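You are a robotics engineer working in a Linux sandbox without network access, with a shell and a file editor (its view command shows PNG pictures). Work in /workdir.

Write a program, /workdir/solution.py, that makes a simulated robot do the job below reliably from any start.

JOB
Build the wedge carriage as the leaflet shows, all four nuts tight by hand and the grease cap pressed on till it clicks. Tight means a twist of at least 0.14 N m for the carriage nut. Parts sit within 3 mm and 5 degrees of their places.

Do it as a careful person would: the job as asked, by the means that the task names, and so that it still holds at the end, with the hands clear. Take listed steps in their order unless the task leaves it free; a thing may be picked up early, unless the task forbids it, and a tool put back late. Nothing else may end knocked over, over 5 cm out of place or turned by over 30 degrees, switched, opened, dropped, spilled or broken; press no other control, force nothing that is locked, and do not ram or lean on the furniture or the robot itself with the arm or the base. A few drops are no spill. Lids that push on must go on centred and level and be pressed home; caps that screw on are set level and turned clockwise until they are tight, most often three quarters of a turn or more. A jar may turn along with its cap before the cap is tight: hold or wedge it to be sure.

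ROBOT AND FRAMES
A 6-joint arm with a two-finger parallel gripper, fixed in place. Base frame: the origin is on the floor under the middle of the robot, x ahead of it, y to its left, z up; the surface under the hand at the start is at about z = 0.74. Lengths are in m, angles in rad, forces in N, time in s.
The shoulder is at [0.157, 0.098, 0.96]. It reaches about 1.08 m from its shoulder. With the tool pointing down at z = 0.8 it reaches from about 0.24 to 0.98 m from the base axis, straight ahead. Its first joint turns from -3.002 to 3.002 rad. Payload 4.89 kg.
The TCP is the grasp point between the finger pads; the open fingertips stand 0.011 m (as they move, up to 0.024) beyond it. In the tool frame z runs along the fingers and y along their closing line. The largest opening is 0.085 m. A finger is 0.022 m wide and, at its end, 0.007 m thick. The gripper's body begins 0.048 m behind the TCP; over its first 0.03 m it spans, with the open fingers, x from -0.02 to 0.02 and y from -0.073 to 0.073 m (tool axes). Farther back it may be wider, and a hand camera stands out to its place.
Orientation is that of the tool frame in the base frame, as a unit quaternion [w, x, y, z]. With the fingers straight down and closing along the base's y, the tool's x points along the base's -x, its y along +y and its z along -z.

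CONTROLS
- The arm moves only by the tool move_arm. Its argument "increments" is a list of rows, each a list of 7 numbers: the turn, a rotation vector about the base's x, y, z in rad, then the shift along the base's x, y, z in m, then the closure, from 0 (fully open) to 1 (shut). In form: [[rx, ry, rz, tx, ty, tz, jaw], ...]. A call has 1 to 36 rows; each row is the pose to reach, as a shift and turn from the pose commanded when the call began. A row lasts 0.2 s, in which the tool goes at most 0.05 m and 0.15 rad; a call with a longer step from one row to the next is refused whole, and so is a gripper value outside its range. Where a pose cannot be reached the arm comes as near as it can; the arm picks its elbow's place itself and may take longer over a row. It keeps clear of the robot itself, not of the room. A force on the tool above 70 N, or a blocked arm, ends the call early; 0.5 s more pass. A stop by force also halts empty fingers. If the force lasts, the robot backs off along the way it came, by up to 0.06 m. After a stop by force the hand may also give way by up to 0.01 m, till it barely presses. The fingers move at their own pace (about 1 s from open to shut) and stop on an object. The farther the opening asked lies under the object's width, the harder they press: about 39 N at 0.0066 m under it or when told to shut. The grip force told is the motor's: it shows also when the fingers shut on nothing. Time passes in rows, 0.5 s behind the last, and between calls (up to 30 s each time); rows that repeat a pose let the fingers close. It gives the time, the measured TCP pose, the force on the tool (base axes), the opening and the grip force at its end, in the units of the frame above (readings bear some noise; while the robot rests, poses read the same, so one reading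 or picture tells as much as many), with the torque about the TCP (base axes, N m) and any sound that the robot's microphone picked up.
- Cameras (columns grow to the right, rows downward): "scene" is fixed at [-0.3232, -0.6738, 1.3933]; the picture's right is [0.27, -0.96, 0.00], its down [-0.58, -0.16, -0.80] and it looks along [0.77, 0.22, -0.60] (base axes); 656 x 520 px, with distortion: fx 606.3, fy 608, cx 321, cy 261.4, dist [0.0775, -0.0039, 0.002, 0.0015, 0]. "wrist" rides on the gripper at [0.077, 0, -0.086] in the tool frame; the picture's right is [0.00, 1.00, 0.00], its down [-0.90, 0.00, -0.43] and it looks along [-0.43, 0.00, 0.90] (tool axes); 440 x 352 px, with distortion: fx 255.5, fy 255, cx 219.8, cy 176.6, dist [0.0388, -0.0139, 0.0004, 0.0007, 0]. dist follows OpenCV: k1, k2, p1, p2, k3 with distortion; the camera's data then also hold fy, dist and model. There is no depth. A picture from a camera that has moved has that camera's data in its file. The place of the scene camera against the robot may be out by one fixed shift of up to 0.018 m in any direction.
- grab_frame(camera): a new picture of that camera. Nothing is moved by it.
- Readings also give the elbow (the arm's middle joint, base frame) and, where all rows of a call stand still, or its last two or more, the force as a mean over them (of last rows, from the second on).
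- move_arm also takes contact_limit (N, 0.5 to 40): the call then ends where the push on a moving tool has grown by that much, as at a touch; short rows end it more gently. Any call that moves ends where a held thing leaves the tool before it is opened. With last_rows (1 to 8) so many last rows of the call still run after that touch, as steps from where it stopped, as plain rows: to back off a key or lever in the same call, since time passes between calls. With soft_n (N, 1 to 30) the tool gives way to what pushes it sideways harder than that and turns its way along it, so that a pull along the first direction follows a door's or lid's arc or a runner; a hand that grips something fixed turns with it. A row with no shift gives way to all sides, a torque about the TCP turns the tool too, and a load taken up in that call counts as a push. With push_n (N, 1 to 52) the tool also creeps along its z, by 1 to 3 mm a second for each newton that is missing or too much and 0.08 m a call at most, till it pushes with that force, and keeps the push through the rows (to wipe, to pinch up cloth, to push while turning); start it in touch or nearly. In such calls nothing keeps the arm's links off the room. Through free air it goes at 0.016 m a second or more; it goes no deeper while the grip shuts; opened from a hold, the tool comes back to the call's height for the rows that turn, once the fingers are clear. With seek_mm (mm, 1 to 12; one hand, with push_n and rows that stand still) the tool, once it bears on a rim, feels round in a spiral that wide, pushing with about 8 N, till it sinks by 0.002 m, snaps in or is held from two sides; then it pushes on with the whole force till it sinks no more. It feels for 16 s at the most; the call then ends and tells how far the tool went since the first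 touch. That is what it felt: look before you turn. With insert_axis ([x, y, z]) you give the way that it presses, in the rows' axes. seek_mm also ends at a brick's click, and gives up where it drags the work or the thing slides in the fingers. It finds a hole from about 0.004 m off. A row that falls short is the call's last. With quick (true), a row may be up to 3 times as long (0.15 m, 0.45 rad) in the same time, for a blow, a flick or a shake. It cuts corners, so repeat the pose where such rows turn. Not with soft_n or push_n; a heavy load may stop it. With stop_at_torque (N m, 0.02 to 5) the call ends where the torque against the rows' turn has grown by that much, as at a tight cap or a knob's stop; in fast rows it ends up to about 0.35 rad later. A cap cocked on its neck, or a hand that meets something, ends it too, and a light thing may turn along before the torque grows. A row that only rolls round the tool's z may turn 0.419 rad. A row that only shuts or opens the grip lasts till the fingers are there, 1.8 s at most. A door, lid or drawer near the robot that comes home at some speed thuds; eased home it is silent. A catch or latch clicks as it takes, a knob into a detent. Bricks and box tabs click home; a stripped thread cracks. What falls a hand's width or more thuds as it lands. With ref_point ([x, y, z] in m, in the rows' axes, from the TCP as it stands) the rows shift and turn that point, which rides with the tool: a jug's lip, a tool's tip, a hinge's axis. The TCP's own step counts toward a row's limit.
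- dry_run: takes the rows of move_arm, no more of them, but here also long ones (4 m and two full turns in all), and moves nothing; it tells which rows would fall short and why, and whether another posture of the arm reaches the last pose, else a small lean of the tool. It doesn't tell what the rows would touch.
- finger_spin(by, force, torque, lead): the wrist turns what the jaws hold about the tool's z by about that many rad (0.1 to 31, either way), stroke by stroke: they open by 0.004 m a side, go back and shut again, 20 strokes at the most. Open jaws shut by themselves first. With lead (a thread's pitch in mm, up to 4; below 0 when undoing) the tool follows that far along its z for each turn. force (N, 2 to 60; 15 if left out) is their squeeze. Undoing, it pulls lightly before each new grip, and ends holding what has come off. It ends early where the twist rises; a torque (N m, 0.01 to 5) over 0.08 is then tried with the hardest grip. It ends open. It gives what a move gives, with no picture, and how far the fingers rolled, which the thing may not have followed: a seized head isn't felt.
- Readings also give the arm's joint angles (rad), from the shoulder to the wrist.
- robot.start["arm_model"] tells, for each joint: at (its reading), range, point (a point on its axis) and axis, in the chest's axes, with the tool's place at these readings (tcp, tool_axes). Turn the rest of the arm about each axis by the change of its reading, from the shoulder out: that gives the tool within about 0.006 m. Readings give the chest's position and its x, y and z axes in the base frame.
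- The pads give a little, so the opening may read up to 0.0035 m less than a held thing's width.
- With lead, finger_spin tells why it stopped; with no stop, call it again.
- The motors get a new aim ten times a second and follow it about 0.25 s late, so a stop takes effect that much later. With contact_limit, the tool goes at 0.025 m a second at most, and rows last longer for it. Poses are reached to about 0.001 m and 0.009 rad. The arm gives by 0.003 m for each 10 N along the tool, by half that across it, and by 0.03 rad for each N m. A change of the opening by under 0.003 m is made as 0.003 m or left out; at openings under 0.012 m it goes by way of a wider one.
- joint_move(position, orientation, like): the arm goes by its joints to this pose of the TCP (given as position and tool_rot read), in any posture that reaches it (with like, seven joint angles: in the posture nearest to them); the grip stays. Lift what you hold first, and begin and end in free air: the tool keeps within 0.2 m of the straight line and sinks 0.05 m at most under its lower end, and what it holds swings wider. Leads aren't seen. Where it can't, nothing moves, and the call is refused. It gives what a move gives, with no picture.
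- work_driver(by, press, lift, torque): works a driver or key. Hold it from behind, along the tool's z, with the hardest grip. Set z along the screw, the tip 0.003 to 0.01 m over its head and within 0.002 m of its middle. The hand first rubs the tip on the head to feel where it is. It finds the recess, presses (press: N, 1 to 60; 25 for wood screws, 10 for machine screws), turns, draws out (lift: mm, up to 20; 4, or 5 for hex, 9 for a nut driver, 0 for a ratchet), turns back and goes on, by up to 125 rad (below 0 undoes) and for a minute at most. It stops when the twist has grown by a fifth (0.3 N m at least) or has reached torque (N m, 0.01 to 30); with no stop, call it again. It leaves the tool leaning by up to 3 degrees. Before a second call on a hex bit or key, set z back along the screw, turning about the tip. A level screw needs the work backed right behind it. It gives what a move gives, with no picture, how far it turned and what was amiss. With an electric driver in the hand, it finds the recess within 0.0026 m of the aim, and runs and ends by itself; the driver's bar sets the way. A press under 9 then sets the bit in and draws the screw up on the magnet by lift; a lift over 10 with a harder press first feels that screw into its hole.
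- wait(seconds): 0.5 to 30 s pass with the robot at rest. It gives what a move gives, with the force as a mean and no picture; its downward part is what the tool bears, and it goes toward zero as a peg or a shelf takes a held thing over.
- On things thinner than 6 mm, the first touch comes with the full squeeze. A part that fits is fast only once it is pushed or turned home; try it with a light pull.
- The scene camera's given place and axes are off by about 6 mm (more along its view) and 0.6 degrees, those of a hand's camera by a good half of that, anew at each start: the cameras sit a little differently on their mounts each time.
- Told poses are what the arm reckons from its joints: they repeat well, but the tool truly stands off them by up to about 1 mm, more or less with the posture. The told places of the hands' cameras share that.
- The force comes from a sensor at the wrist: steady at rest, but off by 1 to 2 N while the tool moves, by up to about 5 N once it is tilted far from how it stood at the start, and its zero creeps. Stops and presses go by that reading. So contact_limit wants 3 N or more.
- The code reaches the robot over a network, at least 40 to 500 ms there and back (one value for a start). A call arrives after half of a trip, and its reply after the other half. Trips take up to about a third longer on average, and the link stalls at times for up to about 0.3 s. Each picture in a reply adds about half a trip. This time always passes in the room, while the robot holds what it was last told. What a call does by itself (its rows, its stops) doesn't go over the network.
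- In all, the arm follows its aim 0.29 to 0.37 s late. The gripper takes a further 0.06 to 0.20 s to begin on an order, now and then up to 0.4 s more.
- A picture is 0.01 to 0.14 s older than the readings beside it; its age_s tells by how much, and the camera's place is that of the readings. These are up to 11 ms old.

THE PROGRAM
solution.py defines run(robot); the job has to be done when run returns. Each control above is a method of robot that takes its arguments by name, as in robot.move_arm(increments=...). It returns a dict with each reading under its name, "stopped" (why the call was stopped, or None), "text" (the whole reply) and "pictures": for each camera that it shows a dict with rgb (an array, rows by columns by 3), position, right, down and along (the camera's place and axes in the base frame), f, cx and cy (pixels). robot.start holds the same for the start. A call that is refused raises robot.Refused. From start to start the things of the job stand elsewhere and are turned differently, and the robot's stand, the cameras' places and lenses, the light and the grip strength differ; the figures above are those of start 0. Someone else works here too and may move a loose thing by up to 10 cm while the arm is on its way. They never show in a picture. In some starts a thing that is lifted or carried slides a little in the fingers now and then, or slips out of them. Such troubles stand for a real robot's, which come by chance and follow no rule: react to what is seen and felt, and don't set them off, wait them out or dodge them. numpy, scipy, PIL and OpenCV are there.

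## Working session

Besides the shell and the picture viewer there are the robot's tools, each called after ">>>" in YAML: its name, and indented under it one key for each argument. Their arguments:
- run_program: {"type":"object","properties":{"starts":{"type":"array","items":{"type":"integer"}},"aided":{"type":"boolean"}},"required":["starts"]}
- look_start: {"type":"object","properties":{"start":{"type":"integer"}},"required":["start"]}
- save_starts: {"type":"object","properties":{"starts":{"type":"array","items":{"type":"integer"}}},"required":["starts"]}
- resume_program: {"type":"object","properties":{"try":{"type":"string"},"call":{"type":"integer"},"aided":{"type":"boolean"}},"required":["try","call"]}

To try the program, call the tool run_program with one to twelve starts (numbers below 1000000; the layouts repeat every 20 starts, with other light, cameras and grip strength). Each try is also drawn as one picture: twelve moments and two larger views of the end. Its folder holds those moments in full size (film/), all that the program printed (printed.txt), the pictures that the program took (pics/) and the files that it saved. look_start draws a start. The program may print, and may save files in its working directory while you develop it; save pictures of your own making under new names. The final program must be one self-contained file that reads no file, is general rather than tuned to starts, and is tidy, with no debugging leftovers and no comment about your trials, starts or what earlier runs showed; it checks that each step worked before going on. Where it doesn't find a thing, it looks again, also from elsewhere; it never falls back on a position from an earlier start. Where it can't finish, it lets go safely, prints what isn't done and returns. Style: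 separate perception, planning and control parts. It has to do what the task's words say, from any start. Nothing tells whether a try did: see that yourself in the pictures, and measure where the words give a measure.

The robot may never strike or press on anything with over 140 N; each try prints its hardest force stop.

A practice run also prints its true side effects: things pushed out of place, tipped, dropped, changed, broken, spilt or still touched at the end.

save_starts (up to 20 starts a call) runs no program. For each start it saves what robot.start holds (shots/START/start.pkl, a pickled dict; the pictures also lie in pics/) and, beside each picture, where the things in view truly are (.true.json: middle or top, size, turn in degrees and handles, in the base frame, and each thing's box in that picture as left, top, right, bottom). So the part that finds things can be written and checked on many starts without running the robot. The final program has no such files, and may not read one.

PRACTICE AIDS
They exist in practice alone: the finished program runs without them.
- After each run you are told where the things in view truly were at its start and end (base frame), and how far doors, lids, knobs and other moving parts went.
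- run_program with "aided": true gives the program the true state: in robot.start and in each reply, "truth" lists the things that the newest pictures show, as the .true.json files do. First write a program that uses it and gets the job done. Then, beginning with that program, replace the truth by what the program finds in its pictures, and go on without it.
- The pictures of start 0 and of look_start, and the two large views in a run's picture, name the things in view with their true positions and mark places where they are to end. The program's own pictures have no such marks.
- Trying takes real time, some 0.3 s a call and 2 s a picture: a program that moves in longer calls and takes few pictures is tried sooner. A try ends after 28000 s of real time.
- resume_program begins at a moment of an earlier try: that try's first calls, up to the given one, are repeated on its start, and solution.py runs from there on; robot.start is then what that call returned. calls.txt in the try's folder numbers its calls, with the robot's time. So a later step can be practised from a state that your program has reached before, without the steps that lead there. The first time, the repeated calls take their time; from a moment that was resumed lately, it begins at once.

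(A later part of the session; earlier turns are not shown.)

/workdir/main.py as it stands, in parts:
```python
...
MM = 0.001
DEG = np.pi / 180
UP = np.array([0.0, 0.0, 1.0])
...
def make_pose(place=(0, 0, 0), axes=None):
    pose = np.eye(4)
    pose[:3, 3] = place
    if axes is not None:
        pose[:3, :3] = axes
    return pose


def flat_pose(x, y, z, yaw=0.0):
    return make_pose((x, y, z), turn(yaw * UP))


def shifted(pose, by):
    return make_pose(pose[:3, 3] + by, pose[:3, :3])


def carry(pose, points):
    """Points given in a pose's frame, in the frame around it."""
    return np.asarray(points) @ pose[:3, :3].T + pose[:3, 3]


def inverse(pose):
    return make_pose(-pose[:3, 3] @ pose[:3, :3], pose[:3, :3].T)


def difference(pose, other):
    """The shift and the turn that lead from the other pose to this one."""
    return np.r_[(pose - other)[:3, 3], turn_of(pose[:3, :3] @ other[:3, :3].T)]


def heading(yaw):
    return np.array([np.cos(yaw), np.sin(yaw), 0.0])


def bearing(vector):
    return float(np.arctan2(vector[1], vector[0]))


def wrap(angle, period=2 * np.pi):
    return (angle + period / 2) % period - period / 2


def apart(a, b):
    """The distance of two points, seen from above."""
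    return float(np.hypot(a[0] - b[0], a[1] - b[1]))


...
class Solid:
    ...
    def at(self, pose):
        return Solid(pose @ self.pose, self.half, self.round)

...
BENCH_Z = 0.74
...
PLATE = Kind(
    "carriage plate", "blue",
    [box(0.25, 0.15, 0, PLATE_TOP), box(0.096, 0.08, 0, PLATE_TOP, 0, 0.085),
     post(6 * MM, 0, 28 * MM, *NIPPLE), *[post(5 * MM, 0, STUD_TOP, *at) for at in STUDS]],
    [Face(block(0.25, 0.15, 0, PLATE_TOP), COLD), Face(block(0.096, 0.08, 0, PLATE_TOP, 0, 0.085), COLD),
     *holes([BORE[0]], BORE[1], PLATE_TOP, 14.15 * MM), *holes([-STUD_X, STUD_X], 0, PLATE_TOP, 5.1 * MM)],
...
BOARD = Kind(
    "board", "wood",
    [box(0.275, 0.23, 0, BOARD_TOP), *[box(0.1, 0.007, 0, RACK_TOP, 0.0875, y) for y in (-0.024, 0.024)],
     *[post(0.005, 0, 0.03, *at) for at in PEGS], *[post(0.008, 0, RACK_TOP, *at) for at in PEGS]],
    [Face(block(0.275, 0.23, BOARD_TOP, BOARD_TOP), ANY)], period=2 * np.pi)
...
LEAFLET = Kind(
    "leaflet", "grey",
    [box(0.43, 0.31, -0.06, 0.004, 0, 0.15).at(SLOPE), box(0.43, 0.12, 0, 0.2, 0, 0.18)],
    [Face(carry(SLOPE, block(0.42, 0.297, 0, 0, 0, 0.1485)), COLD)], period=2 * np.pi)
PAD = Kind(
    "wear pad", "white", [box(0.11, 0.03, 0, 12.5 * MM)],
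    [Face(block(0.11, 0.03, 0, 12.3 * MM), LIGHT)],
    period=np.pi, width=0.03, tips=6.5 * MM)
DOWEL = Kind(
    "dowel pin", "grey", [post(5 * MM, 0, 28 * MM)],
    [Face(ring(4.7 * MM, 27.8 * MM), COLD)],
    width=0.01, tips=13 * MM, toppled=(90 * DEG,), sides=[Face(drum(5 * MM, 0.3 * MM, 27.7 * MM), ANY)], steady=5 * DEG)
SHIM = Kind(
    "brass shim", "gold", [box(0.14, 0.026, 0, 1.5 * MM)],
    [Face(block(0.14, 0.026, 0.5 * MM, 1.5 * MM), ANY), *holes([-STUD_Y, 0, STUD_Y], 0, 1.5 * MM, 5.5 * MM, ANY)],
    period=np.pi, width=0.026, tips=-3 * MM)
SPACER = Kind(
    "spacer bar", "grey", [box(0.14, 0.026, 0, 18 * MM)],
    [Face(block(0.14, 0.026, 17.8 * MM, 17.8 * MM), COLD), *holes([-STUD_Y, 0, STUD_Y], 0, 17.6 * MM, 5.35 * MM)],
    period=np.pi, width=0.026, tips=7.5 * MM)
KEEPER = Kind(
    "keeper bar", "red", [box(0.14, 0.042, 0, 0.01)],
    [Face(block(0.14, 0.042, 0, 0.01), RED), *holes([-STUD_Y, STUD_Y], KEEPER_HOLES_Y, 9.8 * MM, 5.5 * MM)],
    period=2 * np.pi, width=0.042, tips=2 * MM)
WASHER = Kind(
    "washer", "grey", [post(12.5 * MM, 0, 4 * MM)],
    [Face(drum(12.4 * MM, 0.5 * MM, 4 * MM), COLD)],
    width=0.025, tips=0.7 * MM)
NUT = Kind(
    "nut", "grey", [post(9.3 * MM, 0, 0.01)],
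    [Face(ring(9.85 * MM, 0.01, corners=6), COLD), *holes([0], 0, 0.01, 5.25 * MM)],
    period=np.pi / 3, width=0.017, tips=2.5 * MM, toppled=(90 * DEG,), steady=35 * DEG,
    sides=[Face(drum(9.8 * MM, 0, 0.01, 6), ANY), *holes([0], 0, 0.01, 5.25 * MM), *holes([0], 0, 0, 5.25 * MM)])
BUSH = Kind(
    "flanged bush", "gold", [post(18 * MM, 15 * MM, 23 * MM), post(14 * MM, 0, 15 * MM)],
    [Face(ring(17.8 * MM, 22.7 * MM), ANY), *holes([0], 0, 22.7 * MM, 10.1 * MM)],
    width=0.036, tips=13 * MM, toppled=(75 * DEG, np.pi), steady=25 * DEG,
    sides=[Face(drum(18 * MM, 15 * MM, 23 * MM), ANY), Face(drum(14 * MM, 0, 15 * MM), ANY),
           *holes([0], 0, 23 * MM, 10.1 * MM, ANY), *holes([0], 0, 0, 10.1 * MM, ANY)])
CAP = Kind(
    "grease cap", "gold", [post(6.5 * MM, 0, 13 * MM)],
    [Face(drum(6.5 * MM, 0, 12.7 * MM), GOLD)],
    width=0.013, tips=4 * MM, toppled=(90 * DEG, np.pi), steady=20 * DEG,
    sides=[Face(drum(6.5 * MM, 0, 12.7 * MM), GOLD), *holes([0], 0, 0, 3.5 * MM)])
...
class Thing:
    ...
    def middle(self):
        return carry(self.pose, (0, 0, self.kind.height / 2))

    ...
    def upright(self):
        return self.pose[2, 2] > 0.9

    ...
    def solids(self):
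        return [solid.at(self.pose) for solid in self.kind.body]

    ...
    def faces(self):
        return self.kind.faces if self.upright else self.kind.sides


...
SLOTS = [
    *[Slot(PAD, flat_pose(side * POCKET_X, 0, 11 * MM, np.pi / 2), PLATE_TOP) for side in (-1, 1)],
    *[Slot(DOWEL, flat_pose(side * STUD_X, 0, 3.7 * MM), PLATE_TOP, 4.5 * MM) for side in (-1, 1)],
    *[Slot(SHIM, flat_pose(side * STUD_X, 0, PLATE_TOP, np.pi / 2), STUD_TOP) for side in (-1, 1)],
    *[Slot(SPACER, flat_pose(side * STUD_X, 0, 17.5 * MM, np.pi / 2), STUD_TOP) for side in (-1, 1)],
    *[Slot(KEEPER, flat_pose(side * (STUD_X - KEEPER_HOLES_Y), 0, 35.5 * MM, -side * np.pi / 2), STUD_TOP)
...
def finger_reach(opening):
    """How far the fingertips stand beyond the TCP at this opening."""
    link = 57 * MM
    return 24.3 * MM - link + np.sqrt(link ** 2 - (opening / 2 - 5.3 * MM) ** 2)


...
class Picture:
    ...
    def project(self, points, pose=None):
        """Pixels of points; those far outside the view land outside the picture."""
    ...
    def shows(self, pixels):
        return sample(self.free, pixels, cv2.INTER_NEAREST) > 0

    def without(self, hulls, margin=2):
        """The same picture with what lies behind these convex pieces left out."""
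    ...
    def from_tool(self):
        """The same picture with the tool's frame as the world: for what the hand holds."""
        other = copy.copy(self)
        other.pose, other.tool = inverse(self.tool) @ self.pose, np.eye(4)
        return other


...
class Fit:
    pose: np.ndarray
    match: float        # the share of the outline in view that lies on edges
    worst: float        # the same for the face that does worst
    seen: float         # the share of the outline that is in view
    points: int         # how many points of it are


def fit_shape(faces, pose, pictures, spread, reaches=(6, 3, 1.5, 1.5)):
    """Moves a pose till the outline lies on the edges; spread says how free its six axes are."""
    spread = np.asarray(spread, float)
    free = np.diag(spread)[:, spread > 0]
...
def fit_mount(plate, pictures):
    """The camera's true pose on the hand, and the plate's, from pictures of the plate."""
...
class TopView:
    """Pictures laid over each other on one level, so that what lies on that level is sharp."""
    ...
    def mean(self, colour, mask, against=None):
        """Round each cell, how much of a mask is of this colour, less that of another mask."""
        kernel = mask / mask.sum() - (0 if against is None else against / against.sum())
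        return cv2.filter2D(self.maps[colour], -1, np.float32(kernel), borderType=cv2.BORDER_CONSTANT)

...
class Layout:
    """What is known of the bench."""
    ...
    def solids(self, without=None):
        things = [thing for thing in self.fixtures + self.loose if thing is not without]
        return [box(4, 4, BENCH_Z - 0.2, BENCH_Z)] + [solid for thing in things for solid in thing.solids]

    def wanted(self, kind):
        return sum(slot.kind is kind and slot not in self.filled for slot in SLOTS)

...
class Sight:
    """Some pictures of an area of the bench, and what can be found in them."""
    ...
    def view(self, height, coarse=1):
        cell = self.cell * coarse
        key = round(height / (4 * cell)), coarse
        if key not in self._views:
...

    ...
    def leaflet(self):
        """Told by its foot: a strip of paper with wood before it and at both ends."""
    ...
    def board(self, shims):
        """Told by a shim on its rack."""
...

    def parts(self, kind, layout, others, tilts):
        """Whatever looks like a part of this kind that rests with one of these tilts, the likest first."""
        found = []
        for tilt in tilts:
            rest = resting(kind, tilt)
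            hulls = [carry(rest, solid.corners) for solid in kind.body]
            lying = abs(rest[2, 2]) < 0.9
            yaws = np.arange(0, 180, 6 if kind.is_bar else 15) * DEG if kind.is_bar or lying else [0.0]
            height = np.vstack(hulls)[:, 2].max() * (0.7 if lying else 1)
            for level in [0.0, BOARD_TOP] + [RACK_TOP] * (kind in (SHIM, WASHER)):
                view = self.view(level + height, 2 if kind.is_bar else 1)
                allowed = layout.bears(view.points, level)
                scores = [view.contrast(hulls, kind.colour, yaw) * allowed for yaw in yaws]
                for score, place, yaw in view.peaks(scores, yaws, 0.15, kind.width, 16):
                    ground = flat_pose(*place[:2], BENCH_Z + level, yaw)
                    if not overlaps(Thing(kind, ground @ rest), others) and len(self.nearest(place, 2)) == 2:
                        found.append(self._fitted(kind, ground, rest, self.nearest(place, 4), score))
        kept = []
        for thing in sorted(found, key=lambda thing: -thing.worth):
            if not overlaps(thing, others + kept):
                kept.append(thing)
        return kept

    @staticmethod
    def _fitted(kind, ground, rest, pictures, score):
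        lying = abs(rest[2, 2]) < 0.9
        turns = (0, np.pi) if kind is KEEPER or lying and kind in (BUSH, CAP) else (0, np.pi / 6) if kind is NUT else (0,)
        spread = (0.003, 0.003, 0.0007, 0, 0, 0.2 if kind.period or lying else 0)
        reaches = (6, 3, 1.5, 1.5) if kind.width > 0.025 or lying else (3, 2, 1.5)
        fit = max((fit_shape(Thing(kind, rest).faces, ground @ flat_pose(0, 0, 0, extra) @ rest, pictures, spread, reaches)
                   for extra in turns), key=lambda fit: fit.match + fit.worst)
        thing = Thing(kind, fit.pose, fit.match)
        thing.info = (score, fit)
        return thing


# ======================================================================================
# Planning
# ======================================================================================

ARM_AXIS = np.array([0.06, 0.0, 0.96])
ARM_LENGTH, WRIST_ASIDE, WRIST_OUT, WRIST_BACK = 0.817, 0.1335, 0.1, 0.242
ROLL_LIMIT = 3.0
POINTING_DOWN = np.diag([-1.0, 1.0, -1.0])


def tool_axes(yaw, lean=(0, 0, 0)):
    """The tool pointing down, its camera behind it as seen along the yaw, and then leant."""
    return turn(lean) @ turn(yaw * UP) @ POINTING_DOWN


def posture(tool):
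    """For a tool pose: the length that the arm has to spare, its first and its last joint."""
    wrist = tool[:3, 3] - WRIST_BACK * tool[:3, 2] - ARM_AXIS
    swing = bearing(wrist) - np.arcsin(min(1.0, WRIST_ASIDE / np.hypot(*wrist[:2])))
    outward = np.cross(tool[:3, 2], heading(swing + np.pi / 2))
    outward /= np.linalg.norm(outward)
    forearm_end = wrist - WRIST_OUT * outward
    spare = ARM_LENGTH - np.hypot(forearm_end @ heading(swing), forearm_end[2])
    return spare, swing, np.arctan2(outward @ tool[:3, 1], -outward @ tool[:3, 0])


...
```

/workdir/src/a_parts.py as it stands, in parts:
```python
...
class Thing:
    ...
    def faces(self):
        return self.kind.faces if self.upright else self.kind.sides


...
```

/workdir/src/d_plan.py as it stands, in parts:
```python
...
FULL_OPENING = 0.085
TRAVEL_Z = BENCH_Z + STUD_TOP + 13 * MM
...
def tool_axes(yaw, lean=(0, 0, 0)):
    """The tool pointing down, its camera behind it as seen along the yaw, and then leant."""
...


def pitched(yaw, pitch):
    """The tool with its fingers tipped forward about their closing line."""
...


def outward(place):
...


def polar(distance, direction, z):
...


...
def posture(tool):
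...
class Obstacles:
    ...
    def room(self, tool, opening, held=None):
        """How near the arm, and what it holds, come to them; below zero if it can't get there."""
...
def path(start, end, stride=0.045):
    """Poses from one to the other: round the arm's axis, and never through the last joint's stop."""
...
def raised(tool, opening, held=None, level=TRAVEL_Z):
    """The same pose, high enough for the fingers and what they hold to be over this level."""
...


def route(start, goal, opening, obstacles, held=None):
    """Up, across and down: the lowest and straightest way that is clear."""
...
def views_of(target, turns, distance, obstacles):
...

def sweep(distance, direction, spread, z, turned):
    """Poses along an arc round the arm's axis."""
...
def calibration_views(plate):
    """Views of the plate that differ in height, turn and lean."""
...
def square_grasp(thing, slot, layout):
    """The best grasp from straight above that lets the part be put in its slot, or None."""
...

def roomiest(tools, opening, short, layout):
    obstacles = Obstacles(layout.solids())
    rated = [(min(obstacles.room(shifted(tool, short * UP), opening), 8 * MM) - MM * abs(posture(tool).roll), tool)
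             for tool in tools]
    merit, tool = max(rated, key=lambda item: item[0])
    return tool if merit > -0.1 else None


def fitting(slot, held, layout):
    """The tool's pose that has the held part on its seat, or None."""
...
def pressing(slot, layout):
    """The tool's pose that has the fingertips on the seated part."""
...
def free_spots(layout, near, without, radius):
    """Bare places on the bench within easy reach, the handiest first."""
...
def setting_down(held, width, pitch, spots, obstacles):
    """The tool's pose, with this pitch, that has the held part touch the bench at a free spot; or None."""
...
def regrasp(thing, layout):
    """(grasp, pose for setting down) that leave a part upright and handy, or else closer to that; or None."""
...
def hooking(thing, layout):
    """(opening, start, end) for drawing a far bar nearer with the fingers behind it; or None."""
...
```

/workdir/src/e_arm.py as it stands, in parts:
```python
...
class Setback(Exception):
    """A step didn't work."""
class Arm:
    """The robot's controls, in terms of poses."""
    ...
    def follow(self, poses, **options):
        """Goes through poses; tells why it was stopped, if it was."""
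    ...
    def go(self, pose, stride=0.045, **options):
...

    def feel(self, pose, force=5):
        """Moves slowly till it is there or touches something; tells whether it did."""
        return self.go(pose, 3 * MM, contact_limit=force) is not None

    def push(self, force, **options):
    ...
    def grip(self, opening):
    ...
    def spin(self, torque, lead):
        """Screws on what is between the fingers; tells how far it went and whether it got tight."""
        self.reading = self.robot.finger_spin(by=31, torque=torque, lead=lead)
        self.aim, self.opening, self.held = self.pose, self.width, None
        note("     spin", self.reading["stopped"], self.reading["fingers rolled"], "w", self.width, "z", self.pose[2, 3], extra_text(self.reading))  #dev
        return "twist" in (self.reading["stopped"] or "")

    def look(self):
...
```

```bash
cd /workdir && python - <<'E'
s=open('src/c_find.py').read()
a=s.index('    @staticmethod\n    def _fitted')
s=s[:a]+'''    @staticmethod
    def _fitted(kind, ground, rest, pictures, score):
        lying = abs(rest[2, 2]) < 0.9
        two_ways = kind is KEEPER or lying and kind in (BUSH, CAP)
        spread = (0.003, 0.003, 0.0007, 0, 0, 0.2 if kind.period or lying else 0)
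        reaches = (6, 3, 1.5, 1.5) if kind.width > 0.025 or lying else (3, 2, 1.5)
        starts = [ground @ flat_pose(0, 0, 0, extra) @ rest
                  for extra in ((0, np.pi) if two_ways else (0, np.pi / 6) if kind is NUT else (0,))]
        fit = max((fit_shape(Thing(kind, rest).faces, start, pictures, spread, reaches) for start in starts),
                  key=lambda fit: fit.worth)
        return Thing(kind, shifted(fit.pose, UP * (starts[0] - fit.pose)[2, 3]), 0.8 * fit.worth + 0.2 * score)

    def take_stock(self, layout):
        """Enters in the layout what lies on the bench."""
        layout.bench = self.view(0, 3)
        layout.leaflet = self.leaflet() or layout.leaflet
        layout.loose = []
        for kind in (SHIM, KEEPER, PAD, SPACER, WASHER, BUSH, NUT, CAP, DOWEL):
            if layout.wanted(kind):
                found = self.parts(kind, layout, (0.0,) + kind.toppled)
                note("  ", kind.name, " ".join(f"{'' if t.upright else 'L'}{t.worth:.2f}({t.middle[0]:.3f},{t.middle[1]:.3f},{t.middle[2]:.3f})" for t in found[:layout.wanted(kind) + 2]))  #dev
                if kind is SHIM:
                    layout.board = self.board(found[:2]) or layout.board
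                layout.loose += [thing for thing in found[:layout.wanted(kind)] if thing.worth > 0.45]


def held_fit(held, picture, reaches=(4, 2, 1.5, 1.5)):
    """Where a picture shows the part between the fingers. It can only slide along the pads."""
    spread = (0.004, 0.0004, 0.004, 0.004, 0.06, 0.004 if held.kind.is_bar else 0.1 if held.kind is NUT else 0)
    return fit_shape(held.faces, held.pose, [picture.from_tool()], spread, reaches)


def image_shift(thing, pose, picture):
    """By how many pixels a thing's corners move, on average, if it takes this pose."""
    corners = thing.faces[0].corners
    steps = picture.project(carry(pose, corners)) - picture.project(carry(thing.pose, corners))
    return np.linalg.norm(steps, axis=1).mean() if thing.kind.is_bar else np.linalg.norm(steps.mean(0))
'''
s=s.replace('''    def parts(self, kind, layout, others, tilts):
        """Whatever looks like a part of this kind that rests with one of these tilts, the likest first."""
        found = []
''','''    def parts(self, kind, layout, tilts):
        """Whatever else looks like a part of this kind that rests with one of these tilts, the likest first."""
        others = [thing for thing in layout.fixtures + layout.loose if (thing.kind, kind) != (BOARD, WASHER)]
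        found = []
''')
open('src/c_find.py','w').write(s)
s=open('src/b_see.py').read()
s=s.replace('''    points: int         # how many points of it are
''','''    points: int         # how many points of it are

    @property
    def worth(self):
        return (0.7 * self.match + 0.3 * self.worst) * min(1.0, 0.4 + self.seen, 0.5 + self.points / 70)
''')
open('src/b_see.py','w').write(s)
s=open('src/e_arm.py').read()
s=s.replace('''    def feel(self, pose, force=5):
        """Moves slowly till it is there or touches something; tells whether it did."""
        return self.go(pose, 3 * MM, contact_limit=force) is not None
''','''    def feel(self, pose, force=5, stride=2 * MM):
        """Moves slowly till it is there or touches something; tells whether it touched."""
        return self.go(pose, stride, contact_limit=force) is not None

    def rise(self, by):
        self.go(shifted(self.aim, by * UP), 0.01)
''')
s=s.replace('''return "twist" in (self.reading["stopped"] or "")''','''return "twist at the wrist rose" in self.reading["text"]''')
open('src/e_arm.py','w').write(s)
E
cat > src/f_job.py <<'E'


# ======================================================================================
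# The job
# ======================================================================================

HIGH_Z, SURVEY_Z = BENCH_Z + 0.3, BENCH_Z + 0.21
SQUEEZE = 7 * MM
PRESS_FORCE, NUT_TORQUE, NUT_LEAD = 50, 0.25, 1.5
SEARCH = np.array([(0, 0), (0, 0), (0.7, 0), (-0.7, 0), (0, 0.7), (0, -0.7),
                   (1, 1), (-1, -1), (1, -1), (-1, 1), (0, 1.8), (0, -1.8)]) * MM


class Job:
    def __init__(self, robot):
        self.arm = Arm(robot)
        self.layout = Layout()
        self.reference = None       # the held part as the camera last showed it

    # ---- moving and looking -----------------------------------------------------------

    def obstacles(self):
        return Obstacles(self.layout.solids())

    def travel(self, goal):
        arm = self.arm
        stopped = arm.follow(route(arm.aim, goal, arm.opening, self.obstacles(), arm.held))
        self.check_grip()
        if stopped:
            raise Setback(f"the arm was stopped on its way: {stopped}")

    def rise(self):
        arm = self.arm
        arm.go(raised(arm.aim, arm.opening, arm.held), 0.015)
        self.check_grip()

    def look_from(self, poses):
        pictures = []
        for pose in poses:
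            if not self.arm.held:
                self.arm.opening = FULL_OPENING
            self.travel(pose)
            picture = self.arm.look()
            pictures.append(picture.without([self.arm.held.at(picture.tool).corners] if self.arm.held else []))
        return pictures

    def look_at(self, place, distance, turns=(-1.2, 0, 1.2)):
        views = views_of(place, turns, distance, self.obstacles())
        if views and posture(self.arm.aim).roll < 0:
            views.reverse()
        return self.look_from(views)

    def clear_views(self, poses):
        obstacles = self.obstacles()
        return [pose for pose in poses if obstacles.room(pose, FULL_OPENING) > 0.02]

    # ---- getting to know the bench ----------------------------------------------------

    def find_plate(self):
        """Looks down from high up, to one side and the other, till the plate shows."""
        self.arm.go(shifted(self.arm.aim, UP * max(0.0, HIGH_Z - self.arm.aim[2, 3])))
        first = outward(self.arm.aim[:3, 3])
        toward = -np.sign(first + 0.6)
        for distance, step in itertools.product((0.5, 0.7), (0, 1, 2, -1, 3, -2, 4)):
            direction = first + 0.4 * toward * step
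            pictures = self.look_from([make_pose(polar(distance, direction, HIGH_Z), tool_axes(direction))])
            self.layout.plate = Sight(pictures, polar(distance, direction, 0), 0.45, 0.0015).plate()
            if self.layout.plate:
                return
        raise Setback("the carriage plate wasn't found")

    def find_leaflet(self):
        """It stands tall, so it is looked for from over its top."""
        direction, pictures = outward(self.layout.plate.middle), []
        for distance, spread, turned in ((0.8, 0.4, 1.57), (0.66, -0.7, 0.0), (0.8, 0.9, -1.57)):
            pictures += self.look_from(sweep(distance, direction, spread, HIGH_Z, turned))
            self.layout.leaflet = Sight(pictures, polar(0.8, direction, 0), 0.6, 0.0015).leaflet()
            if self.layout.leaflet:
                return
        raise Setback("the leaflet wasn't found")

    def calibrate(self):
        plate = self.layout.plate
        pictures = self.look_from(self.clear_views(calibration_views(plate)))
        mount, pose, match = fit_mount(plate.pose, pictures)
        note("calibrated", len(pictures), mount[:3, 3], pose[:3, 3], bearing(pose[:, 0]) / DEG, round(match, 2))  #dev
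        if match < 0.6:
            raise Setback("the pictures of the plate don't agree")
        self.arm.mount, plate.pose = mount, flat_pose(*pose[:2, 3], BENCH_Z, bearing(pose[:, 0]))

    def survey(self, other_way=False):
        direction, turned = outward(self.layout.plate.middle), -1.57 if other_way else 1.57
        poses = sweep(0.55, direction, 1.1, SURVEY_Z, turned)
        for pose in sweep(0.8, direction, -0.9, SURVEY_Z, -turned):
            poses += self.clear_views([pose, shifted(pose, (HIGH_Z - SURVEY_Z) * UP)])[:1]
        pictures = self.look_from(self.clear_views(poses))
        Sight(pictures, polar(0.55, direction, 0), 0.72, 0.0015).take_stock(self.layout)

    def check_plate(self, picture):
        """Whether the plate still is where it was; if not, it is found again."""
        layout, plate = self.layout, self.layout.plate
        covers = [thing.corners for thing in layout.fitted + [self.arm.held.at(picture.tool)]]
        fit = fit_shape(PLATE.faces, plate.pose, [picture.without(covers)], (0.002, 0.002, 0, 0, 0, 0.01), (4, 2, 1.5))
        note("   plate", np.round(difference(fit.pose, plate.pose)[[0, 1, 5]] * 1000, 2), round(fit.match, 2), fit.points)  #dev
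        if fit.points < 40 or fit.match > 0.4 and apart(fit.pose[:, 3], plate.pose[:, 3]) < 1.5 * MM:
            return True
        pictures = self.look_at(plate.middle, 0.19)
        found = Sight(pictures, plate.middle, 0.35, 0.0015).plate() or plate
        fit = fit_shape(PLATE.faces, found.pose, pictures, (0.004, 0.004, 0.001, 0, 0, 0.03))
        note("   plate again", np.round(difference(fit.pose, plate.pose)[[0, 1, 5]] * 1000, 2), round(fit.match, 2), fit.points)  #dev
        if fit.match < 0.4:
            raise Setback("the plate isn't where it was")
        plate.pose = flat_pose(*fit.pose[:2, 3], plate.pose[2, 3], bearing(fit.pose[:, 0]))
        return False

    # ---- finding a part ---------------------------------------------------------------

    def search(self, kind, place, distance, half, cell):
        """The likest part of a kind that a few new pictures show round a place, or None."""
        sight = Sight(self.look_at(place, distance), place, half, cell)
        found = sight.parts(kind, self.layout, (0.0,) + kind.toppled)
        note("  search", kind.name, distance, " ".join(f"{'' if t.upright else 'L'}{t.worth:.2f}({t.middle[0]:.4f},{t.middle[1]:.4f},{t.middle[2]:.4f})" for t in found[:4]))  #dev
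        return found[0] if found and found[0].worth > 0.55 else None

    def locate(self, slot):
        """A loose part for this slot, seen from close by."""
        kind, layout = slot.kind, self.layout
        surveys = 0
        for _ in range(10):
            guesses = [thing for thing in layout.loose if thing.kind is kind]
            if not guesses:
                if surveys == 2:
                    break
                surveys += 1
                self.survey(other_way=surveys == 1)
                continue
            guess = max(guesses, key=lambda thing: thing.worth + 0.3 * thing.upright)
            layout.loose.remove(guess)
            thing = self.search(kind, guess.middle, 0.08 if kind.is_bar else 0.06, 0.11 if kind.is_bar else 0.055, 0.0007)
            if thing:
                layout.loose.append(thing)
                return thing
            nearby = self.search(kind, guess.middle, 0.19, 0.22, 0.0012)
            if nearby and apart(nearby.middle, guess.middle) > 0.01:
                layout.loose.append(nearby)
        raise Setback(f"no {kind.name} was found")

    # ---- taking it --------------------------------------------------------------------

    def pick(self, thing, grasp):
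        arm = self.arm
        arm.opening = grasp.opening
        self.travel(raised(grasp.tool, grasp.opening))
        arm.grip(grasp.opening)
        clear = raised(grasp.tool, grasp.opening, level=thing.corners[:, 2].max() + 8 * MM)
        if arm.feel(clear, 6, 5 * MM) or arm.feel(grasp.tool, 6, 3 * MM):
            raise Setback(f"the fingers met something beside the {thing.kind.name}")
        arm.grip(grasp.width - SQUEEZE)
        held = thing.at(inverse(arm.pose))
        if thing.kind.is_bar:
            held.pose = squared(held.pose)
        held.pose[:3, 3] -= (0, held.middle[1], 0)
        picture = arm.look()
        fit = held_fit(held, picture)
        shift = image_shift(held, fit.pose, picture.from_tool())
        note("  picked", thing.kind.name, "w", arm.width, "at", np.round(thing.at(inverse(arm.pose)).middle * 1000, 2), "fit", np.round(difference(fit.pose, held.pose) * 1000, 1), round(fit.match, 2), "shift", round(shift, 1))  #dev
        if not -4.5 * MM < arm.width - grasp.width < 2.5 * MM or fit.match < 0.4 or shift > 5:
            arm.grip(grasp.opening)
            raise Setback(f"the {thing.kind.name} isn't between the fingers as it should be")
        self.layout.loose.remove(thing)
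        arm.held, self.reference = held, Thing(held.kind, fit.pose)
        self.rise()

    def check_grip(self):
        arm = self.arm
        if arm.held and arm.width < arm.opening + 1.5 * MM:
            lost, arm.held = arm.held.at(arm.pose), None
            self.layout.loose.append(Thing(lost.kind, flat_pose(*lost.middle[:2], BENCH_Z), 2.0))
            raise Setback(f"the {lost.kind.name} has slipped out of the fingers")

    def check_slide(self, picture):
        """Whether the held part still sits as it did; if not, its new pose is taken over."""
        held, reference = self.arm.held, self.reference
        fit = max((held_fit(reference, picture, reaches) for reaches in ((3, 2, 1.5), (16, 10, 6, 3, 1.5, 1.5))),
                  key=lambda fit: round(fit.match, 1))
        shift = image_shift(reference, fit.pose, picture.from_tool())
        note("   slide", np.round(difference(fit.pose, reference.pose) * 1000, 1), round(fit.match, 2), "shift", round(shift, 1))  #dev
        if fit.match < 0.4:
            raise Setback(f"the {held.kind.name} has shifted too far in the fingers")
        if shift < 1.5:
            return True
        held.pose, reference.pose = fit.pose @ inverse(reference.pose) @ held.pose, fit.pose
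        return False

    def let_go(self):
        self.arm.held = None
        self.arm.grip(self.arm.width + 0.01)
        self.rise()

    def set_down(self, landing):
        arm = self.arm
        self.travel(raised(landing, arm.opening, arm.held))
        if not (arm.feel(shifted(landing, 8 * MM * UP), 5, 5 * MM) or arm.feel(shifted(landing, -6 * MM * UP))):
            self.check_grip()
            raise Setback(f"the {arm.held.kind.name} didn't meet the bench")
        self.layout.loose.append(Thing(arm.held.kind, arm.pose @ arm.held.pose, 2.0))
        self.let_go()

    def draw_nearer(self, thing, opening, start, end):
        arm = self.arm
        arm.opening = opening
        self.travel(raised(start, opening))
        if arm.feel(start, 6, 4 * MM):
            raise Setback(f"the fingers met something behind the {thing.kind.name}")
        arm.follow([shifted(start, share * (end - start)[:3, 3]) for share in np.linspace(0, 1, 25)], contact_limit=20)
        thing.pose, thing.worth = shifted(thing.pose, (arm.aim - start)[:3, 3]), 2.0
        arm.go(shifted(arm.aim, 0.004 * heading(outward(start[:3, 3]))))
        self.rise()

    def fetch(self, slot):
        """Takes a part for this slot squarely; one that lies badly is first put right."""
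        for _ in range(5):
            thing = self.locate(slot)
            grasp = square_grasp(thing, slot, self.layout)
            if grasp:
                return self.pick(thing, grasp)
            plan = regrasp(thing, self.layout)
            hook = hooking(thing, self.layout) if thing.kind.is_bar and not plan else None
            note("  rearrange", thing.kind.name, plan and (plan[0].tool[2, 2], plan[0].merit, plan[1][:3, 3], plan[1][2, 2]), hook and hook[1][2, 2])  #dev
            if plan:
                self.pick(thing, plan[0])
                self.set_down(plan[1])
            elif hook:
                self.draw_nearer(thing, *hook)
            else:
                thing.worth -= 0.5
                break
        raise Setback(f"the {slot.kind.name} can't be taken where it lies")

    # ---- putting it in ----------------------------------------------------------------

    def over_seat(self, slot):
        """How far the held part is over its seat."""
        return (self.arm.pose @ self.arm.held.pose - self.layout.plate.pose @ slot.pose)[2, 3]

    def line_up(self, slot, offset):
        """Brings the held part just over its mouth, and gives the tool's pose for its seat."""
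        arm = self.arm
        for _ in range(4):
            seat = fitting(slot, arm.held, self.layout)
            if seat is None:
                break
            seat = shifted(seat, self.layout.plate.pose[:3, :2] @ offset)
            over = shifted(seat, (slot.mouth - slot.seat + 5 * MM) * UP)
            if np.linalg.norm(difference(over, arm.aim)[[0, 1, 3, 4, 5]] * (1, 1, 0.1, 0.1, 0.1)) > 6 * MM:
                self.travel(raised(over, arm.opening, arm.held))
            touched = arm.feel(over, 5, 5 * MM)
            self.check_grip()
            picture = arm.look()
            if self.check_slide(picture) and self.check_plate(picture) and not touched:
                return seat
            arm.rise(6 * MM)
        raise Setback(f"the {slot.kind.name} couldn't be lined up")

    def insert(self, slot):
        arm, kind = self.arm, slot.kind
        inside = slot.mouth - slot.seat - 3 * MM
        for count, offset in enumerate(SEARCH if kind.is_bar else np.zeros((3, 2))):
            seat = self.line_up(slot, offset)
            goal = shifted(seat, (slot.short - (0 if kind is SHIM else 2 * MM)) * UP)
            touched = arm.feel(shifted(seat, max(inside - MM, slot.short - 2 * MM) * UP), 4)
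            note("   entering", np.round(offset * 1000, 1), touched, round(self.over_seat(slot) * 1000, 1), "inside", inside * 1000, arm.force)  #dev
            if kind is NUT and touched:
                return
            if touched and not kind.is_bar and self.over_seat(slot) > inside:
                arm.push(12, seek_mm=2 + count)
                note("   sought", round(self.over_seat(slot) * 1000, 1), np.round(difference(arm.pose, seat) * 1000, 1))  #dev
                goal[:2, 3] = arm.aim[:2, 3]
            if self.over_seat(slot) < inside and (not kind.is_bar or self.check_slide(arm.look())):
                for force in (6, 10):
                    if self.over_seat(slot) > slot.short + MM:
                        arm.feel(goal, force, 3 * MM)
                note("   down", round(self.over_seat(slot) * 1000, 1), arm.force)  #dev
                if self.over_seat(slot) < max(slot.short + 2 * MM, inside - 0.01):
                    return
            arm.rise(inside + 0.011 - self.over_seat(slot))
        raise Setback(f"the {kind.name} didn't go in")

    def screw_on(self, slot):
        arm = self.arm
        for _ in range(6):
            if arm.spin(NUT_TORQUE, NUT_LEAD):
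                break
        else:
            raise Setback("the nut didn't get tight")
        if arm.width < NUT.width + 5 * MM:
            raise Setback("the nut came off its stud")

    def proud(self, slot):
        """How far the part under the fingertips stands over its seat."""
        top = self.layout.plate.pose[2, 3] + slot.seat + slot.kind.height
        return self.arm.pose[2, 3] - finger_reach(self.arm.width) - top

    def seat(self, slot):
        """Feels whether the part is home, and presses a push fit there."""
        arm, kind = self.arm, slot.kind
        tool = pressing(slot, self.layout)
        arm.opening = kind.straddle
        self.travel(raised(tool, kind.straddle))
        arm.grip(kind.straddle)
        near = shifted(tool, (slot.short * (kind in PUSH_FITS) + 5 * MM) * UP)
        touched = arm.feel(near, 5, 5 * MM) or arm.feel(shifted(tool, -3 * MM * UP))
        note("   touch", touched, round(self.proud(slot) * 1000, 2), arm.force)  #dev
        if touched and kind in PUSH_FITS and self.proud(slot) < slot.short + 3 * MM:
            for force in (PRESS_FORCE, PRESS_FORCE + 2):
                arm.push(force)
                note("   pressed", round(self.proud(slot) * 1000, 2), arm.force)  #dev
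                if self.proud(slot) < 0.8 * MM:
                    break
        proud = self.proud(slot)
        self.rise()
        if not touched or abs(proud) > 1.2 * MM:
            self.layout.loose.append(Thing(kind, shifted(self.layout.plate.pose @ slot.pose, proud * UP), 2.0))
            raise Setback(f"the {kind.name} isn't home")

    def fill(self, slot):
        self.fetch(slot)
        self.insert(slot)
        if slot.kind is NUT:
            self.screw_on(slot)
        self.let_go()
        self.seat(slot)
        self.layout.filled.append(slot)

    # ---- the whole of it --------------------------------------------------------------

    def free_hand(self):
        """Leaves the hand empty and up; what it holds goes on the bench."""
        arm = self.arm
        for _ in range(3):
            try:
                self.rise()
                if not arm.held:
                    return
                spots = free_spots(self.layout, arm.pose[:3, 3], None, 0.07 if arm.held.kind.is_bar else 0.02)
                landing = setting_down(arm.held, arm.width, levelling(arm.held), spots, self.obstacles())
                if landing is not None:
                    self.set_down(landing)
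            except Setback as setback:
                print(setback)

    def persist(self, step, *arguments, tries=6):
        for _ in range(tries):
            try:
                step(*arguments)
                return True
            except (Setback, self.arm.robot.Refused) as setback:
                print(setback)
                note("SETBACK", setback)  #dev
                self.free_hand()
        return False

    def prepare(self):
        self.find_plate()
        self.find_leaflet()
        self.calibrate()
        self.survey()

    def build(self):
        """Fills the slots in the leaflet's order; tells those that are left."""
        if self.layout.bench or self.persist(self.prepare, tries=3):
            for slot in SLOTS[len(self.layout.filled):]:
                checkpoint(self)  #dev
                if not self.persist(self.fill, slot):
                    break
        self.arm.go(raised(self.arm.aim, self.arm.opening, level=TRAVEL_Z + 0.06))
        return [slot for slot in SLOTS if slot not in self.layout.filled]


def run(robot):
    job = Job(robot)
    restore(job)  #dev
    left = job.build()
    if left:
        print("Not done:", ", ".join(slot.kind.name for slot in left))
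    else:
        print("The wedge carriage is built.")
E
python - <<'E'
s=open('/workdir/src/d_plan.py').read()
s=s.replace('''def roomiest(''','''def squared(pose):
    """A bar's pose in the hand once the pads have lined it up."""
    across = np.array([0.0, np.sign(pose[1, 1]), 0.0])
    along = pose[:3, 0] * (1, 0, 1) / np.hypot(pose[0, 0], pose[2, 0])
    return make_pose(pose[:3, 3], np.c_[along, across, np.cross(along, across)])


def levelling(held):
    """The pitch, within bounds, that brings the held part's axis nearest to upright."""
    return float(np.clip(wrap(np.arctan2(held.pose[0, 2], held.pose[2, 2]), np.pi), -0.6, 0.6))


def roomiest(''')
open('/workdir/src/d_plan.py','w').write(s)
E
cat > src/z_dev.py <<'E'


# ---- dev only
import pickle, os, glob, time
np.set_printoptions(precision=4, suppress=True, linewidth=200)
cv2.setNumThreads(1)
DEV = dict(pics=0, job=None, t0=time.time())
KINDS = {k.name: k for k in (PLATE, BOARD, LEAFLET, PAD, DOWEL, SHIM, SPACER, KEEPER, WASHER, NUT, BUSH, CAP)}
RESUME = os.environ.get("RESUME") or (open("/workdir/resume.txt").read().strip() if os.path.exists("/workdir/resume.txt") else "")


def note(*items):
    job = DEV["job"]
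    if job is None:
        print(*items)
        return
    with open("notes.txt", "a") as f:
        print(f"[{job.arm.reading['time']:.0f}s p{DEV['pics']}]", *items, file=f)


def extra_text(reading):
    skip = ('time', 'position', 'tool_rot', 'contact_force', 'moment', 'width', 'finger_force', 'joint', 'elbow', 'chest', 'truth', 'mean force', 'stopped', 'stops so far', 'fingers rolled', 'strokes')
    return [l for l in reading['text'].split('\n') if l and not l.startswith(skip)] or ''


def keep(shot, tool, mount, width):
    os.makedirs("kept", exist_ok=True)
    pickle.dump((shot, tool, mount, width), open(f"kept/{DEV['pics']}.pkl", "wb"))
    DEV["pics"] += 1


def freeze(job):
    l, a = job.layout, job.arm
    pack = lambda t: t and (t.kind.name, t.pose, t.worth)
    return dict(time=a.reading["time"], mount=a.mount, aim=a.aim, opening=a.opening, fixed=[pack(t) for t in (l.plate, l.board, l.leaflet)],
                loose=[pack(t) for t in l.loose], filled=len(l.filled), bench=l.bench.__dict__)


def thaw(state, l):
    unpack = lambda t: t and Thing(KINDS[t[0]], t[1], t[2])
    l.plate, l.board, l.leaflet = map(unpack, state["fixed"])
    l.loose, l.filled = list(map(unpack, state["loose"])), SLOTS[:state["filled"]]
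    l.bench = TopView.__new__(TopView)
    l.bench.__dict__ = state["bench"]
    return l


def checkpoint(job):
    n = len(job.layout.filled)
    note(f"SLOT {n} {SLOTS[n].kind.name} real {time.time() - DEV['t0']:.0f} cpu {time.process_time():.0f}")
    pickle.dump(freeze(job), open(f"state{n}.pkl", "wb"))


def restore(job):
    DEV["job"] = job
    if job.arm.robot.start["time"] > 1:
        states = [pickle.load(open(f, "rb")) for f in glob.glob(f"/workdir/{RESUME}/state*.pkl")]
        state = min(states, key=lambda s: abs(s["time"] - job.arm.robot.start["time"]))
        thaw(state, job.layout)
        job.arm.mount, job.arm.aim, job.arm.opening = state["mount"], state["aim"], state["opening"]
E
cat > build.sh <<'E'
#!/bin/bash
cd /workdir; cat src/[a-z]_*.py > main.py
cat src/[a-y]_*.py | grep -v '#dev$' > final.py
if [ "$1" = dev ]; then cp main.py solution.py; fi
if [ "$1" = final ]; then cp final.py solution.py; fi
python -m pyflakes final.py 2>/dev/null; python -c "import main, final"
E
./build.sh dev; python - <<'E'
import sys; sys.path.insert(0,'/workdir')
from main import *
for p in (0.3,-0.3):
    held=Thing(SPACER,inverse(make_pose(axes=pitched(0.4,p))))
    print(levelling(held))
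E
```

```text
0.2999999999999998
-0.2999999999999998
```

>>> run_program:
  starts: [200]

```text
start 200: the program crashed; ended at 186 s after 105 calls; force stops 0; side effects: wc pad0 is still touched; picture: runs/015_start200/film.png
truly, at the start (base frame, m): carriage plate middle [0.486, -0.4, 0.769], turned -134.0 degrees; wear pad middle [0.686, -0.463, 0.746], turned -77.0 degrees; dowel pin middle [0.456, -0.226, 0.754], turned -49.0 degrees; brass shim middle [0.32, -0.695, 0.763], turned -45.0 degrees; spacer bar middle [0.65, -0.301, 0.749], turned -136.0 degrees; keeper bar middle [0.652, -0.187, 0.745], turned -156.0 degrees; thick washer middle [0.303, -0.559, 0.764], turned -135.0 degrees; thick washer middle [0.264, -0.599, 0.764], turned -135.0 degrees; wear pad middle [0.905, -0.262, 0.746], turned -145.0 degrees; dowel pin middle [0.16, -0.749, 0.754], turned 44.0 degrees; brass shim middle [0.359, -0.733, 0.763], turned -45.0 degrees; spacer bar middle [0.793, -0.292, 0.749], turned 27.0 degrees; keeper bar middle [0.783, -0.094, 0.745], turned 37.0 degrees; thick washer middle [0.224, -0.639, 0.764], turned -135.0 degrees; thick washer middle [0.185, -0.678, 0.764], turned -135.0 degrees; flanged bush middle [0.352, -0.824, 0.751], turned 110.0 degrees
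truly, at the end (base frame, m): carriage plate middle [0.486, -0.4, 0.769], turned -134.0 degrees; wear pad middle [0.686, -0.463, 0.747], turned -77.0 degrees; brass shim middle [0.32, -0.695, 0.763], turned -45.0 degrees; spacer bar middle [0.65, -0.301, 0.749], turned -136.0 degrees; keeper bar middle [0.652, -0.187, 0.745], turned -156.0 degrees; thick washer middle [0.303, -0.559, 0.764], turned -135.0 degrees; thick washer middle [0.264, -0.599, 0.764], turned -135.0 degrees; wear pad middle [0.905, -0.262, 0.746], turned -145.0 degrees; dowel pin middle [0.16, -0.749, 0.754], turned 44.0 degrees; brass shim middle [0.359, -0.733, 0.763], turned -45.0 degrees; spacer bar middle [0.793, -0.292, 0.749], turned 27.0 degrees; keeper bar middle [0.783, -0.094, 0.745], turned 37.0 degrees; thick washer middle [0.224, -0.639, 0.764], turned -135.0 degrees; thick washer middle [0.185, -0.678, 0.764], turned -135.0 degrees; flanged bush middle [0.352, -0.824, 0.751], turned 110.0 degrees; carriage nut middle [0.287, -0.439, 0.745], turned 47.0 degrees
Traceback (most recent call last):
  File "solution.py", line 1647, in run
    left = job.build()
  File "solution.py", line 1638, in build
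    if not self.persist(self.fill, slot):
           ~~~~~~~~~~~~^^^^^^^^^^^^^^^^^
  File "solution.py", line 1619, in persist
    step(*arguments)
    ~~~~^^^^^^^^^^^^
  File "solution.py", line 1591, in fill
    self.fetch(slot)
    ~~~~~~~~~~^^^^^^
  File "solution.py", line 1490, in fetch
    return self.pick(thing, grasp)
           ~~~~~~~~~^^^^^^^^^^^^^^
  File "solution.py", line 1428, in pick
    fit = held_fit(held, picture)
  File "solution.py", line 781, in held_fit
    return fit_shape(held.faces, held.pose, [picture.from_tool()], spread, reaches)
  File "solution.py", line 516, in fit_shape
    pivot = faces[0].corners.mean(0)
            ~~~~~^^^
TypeError: 'NoneType' object is not subscriptable
```

```bash
cd /workdir && sed -i 's/return fit_shape(held.faces, held.pose/return fit_shape(held.at(picture.tool).faces, held.pose/; s/corners = thing.faces\[0\].corners/corners = thing.kind.faces[0].corners/' src/c_find.py && sed -i 's/return self.kind.faces if self.upright else self.kind.sides/return self.kind.faces if self.upright or not self.kind.sides else self.kind.sides/' src/a_parts.py && ./build.sh dev; grep -v "  move" runs/015_start200/notes.txt; grep "move" runs/015_start200/notes.txt | tail -12; grep -c . runs/015_start200/calls.txt; grep -n "" runs/015_start200/calls.txt | sed -n '88,100p'
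```

```text
[63s p20] calibrated 12 [ 0.0781  0.0038 -0.0875] [ 0.4679 -0.3832  0.7398] -133.68896734878803 0.95
[132s p46]    brass shim 0.88(0.321,-0.695,0.763) 0.86(0.359,-0.733,0.763) 0.41(0.314,-0.695,0.741) 0.35(0.351,-0.735,0.741)
[132s p46]    keeper bar 0.95(0.652,-0.186,0.745) 0.92(0.784,-0.094,0.745) 0.24(0.831,-0.159,0.745) 0.21(0.686,-0.262,0.745)
[132s p46]    wear pad 0.97(0.686,-0.464,0.746) 0.89(0.905,-0.262,0.746) 0.43(0.996,-0.014,0.746) 0.28(1.070,-0.087,0.746)
[132s p46]    spacer bar 0.87(0.793,-0.292,0.749) 0.83(0.650,-0.300,0.749) 0.26(0.462,-0.304,0.763) 0.22(0.389,-0.463,0.763)
[132s p46]    washer 0.96(0.264,-0.600,0.764) 0.96(0.304,-0.560,0.764) 0.95(0.224,-0.639,0.764) 0.90(0.185,-0.679,0.764) 0.70(0.185,-0.678,0.756) 0.61(0.304,-0.560,0.756)
[132s p46]    flanged bush 0.80(0.352,-0.824,0.751) L0.44(0.325,-0.768,0.770) L0.43(0.398,-0.696,0.770)
[132s p46]    nut 0.80(0.239,-0.449,0.745) 0.80(0.065,-0.645,0.745) 0.78(0.175,-0.520,0.745) 0.71(0.287,-0.440,0.745) 0.22(0.498,-0.257,0.759) L0.22(0.337,-0.422,0.762)
[132s p46]    grease cap 0.83(0.246,-0.719,0.760) L0.48(0.280,-0.745,0.760) L0.43(0.369,-0.656,0.760)
[132s p46]    dowel pin 0.85(0.160,-0.749,0.754) 0.80(0.457,-0.226,0.754) L0.44(0.491,-0.259,0.759) L0.41(0.505,-0.256,0.759)
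[132s p46] SLOT 0 wear pad real 139 cpu 36
[175s p49]   search wear pad 0.08 0.99(0.6860,-0.4633,0.7462) 0.40(0.6273,-0.4766,0.7462) 0.19(0.7285,-0.4937,0.7462) 0.19(0.7159,-0.4181,0.7462)
[125s p42]      move 7 {} None F [0.3 0.4 0.1] w 0.0852 off [-0.1  0.3  0.1  4.3 -1.3  4.8] 
[128s p43]      move 7 {} None F [ 0.   0.1 -0.2] w 0.0852 off [-0.1  0.4  0.1  4.2 -1.6  2.1] 
[130s p44]      move 7 {} None F [ 0.5 -0.3  0. ] w 0.0852 off [ 0.1 -0.3  0.2  2.1 -1.9  0.2] 
[132s p45]      move 7 {} None F [0.8 0.2 0.5] w 0.0852 off [ 0.2  0.5 -0.2  1.9 -2.1  0.7] 
[168s p46]      move 23 {} None F [ 0.1 -0.5  0.2] w 0.0852 off [ 0.2 -0.  -0.2 -5.6  0.8 -4.3] 
[172s p47]      move 13 {} None F [-0.3 -0.2 -0.1] w 0.0852 off [ 0.3  0.1 -0.2 -2.5 -1.3 -1.5] 
[175s p48]      move 13 {} None F [-0.1 -0.2 -0.1] w 0.0852 off [ 0.4  0.2 -0.2 -1.4 -2.5 -1.2] 
[178s p49]      move 7 {} None F [ 0.1  0.5 -0.4] w 0.044 off [ 0.2 -0.5  0.3 -1.8 -2.2 -3. ] 
[179s p49]      move 1 {} None F [ 0.2  0.6 -0.9] w 0.044 off [ 0.2 -0.5  0.2 -1.8 -2.2 -3. ] 
[182s p49]      move 11 {'contact_limit': 6} None F [ 0.1 -0.1  0.8] w 0.044 off [ 0.2 -0.2 -0.2 -1.8 -2.2 -3. ] 
[184s p49]      move 5 {'contact_limit': 6} None F [-0.3  0.5  1. ] w 0.044 off [-0.  -0.1  0.  -1.8 -2.2 -3. ] 
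[185s p49]      move 1 {} None F [-0.2  0.4  0.8] w 0.0299 off [-0.  -0.1  0.2 -1.8 -2.2 -3. ] 
105
88:88 127.6 s move_arm
89:89 127.8 s grab_frame
90:90 130.0 s move_arm
91:91 130.1 s grab_frame
92:92 132.4 s move_arm
93:93 132.5 s grab_frame
94:94 168.0 s move_arm
95:95 168.1 s grab_frame
96:96 171.6 s move_arm
97:97 171.7 s grab_frame
98:98 175.2 s move_arm
99:99 175.3 s grab_frame
100:100 178.0 s move_arm
```

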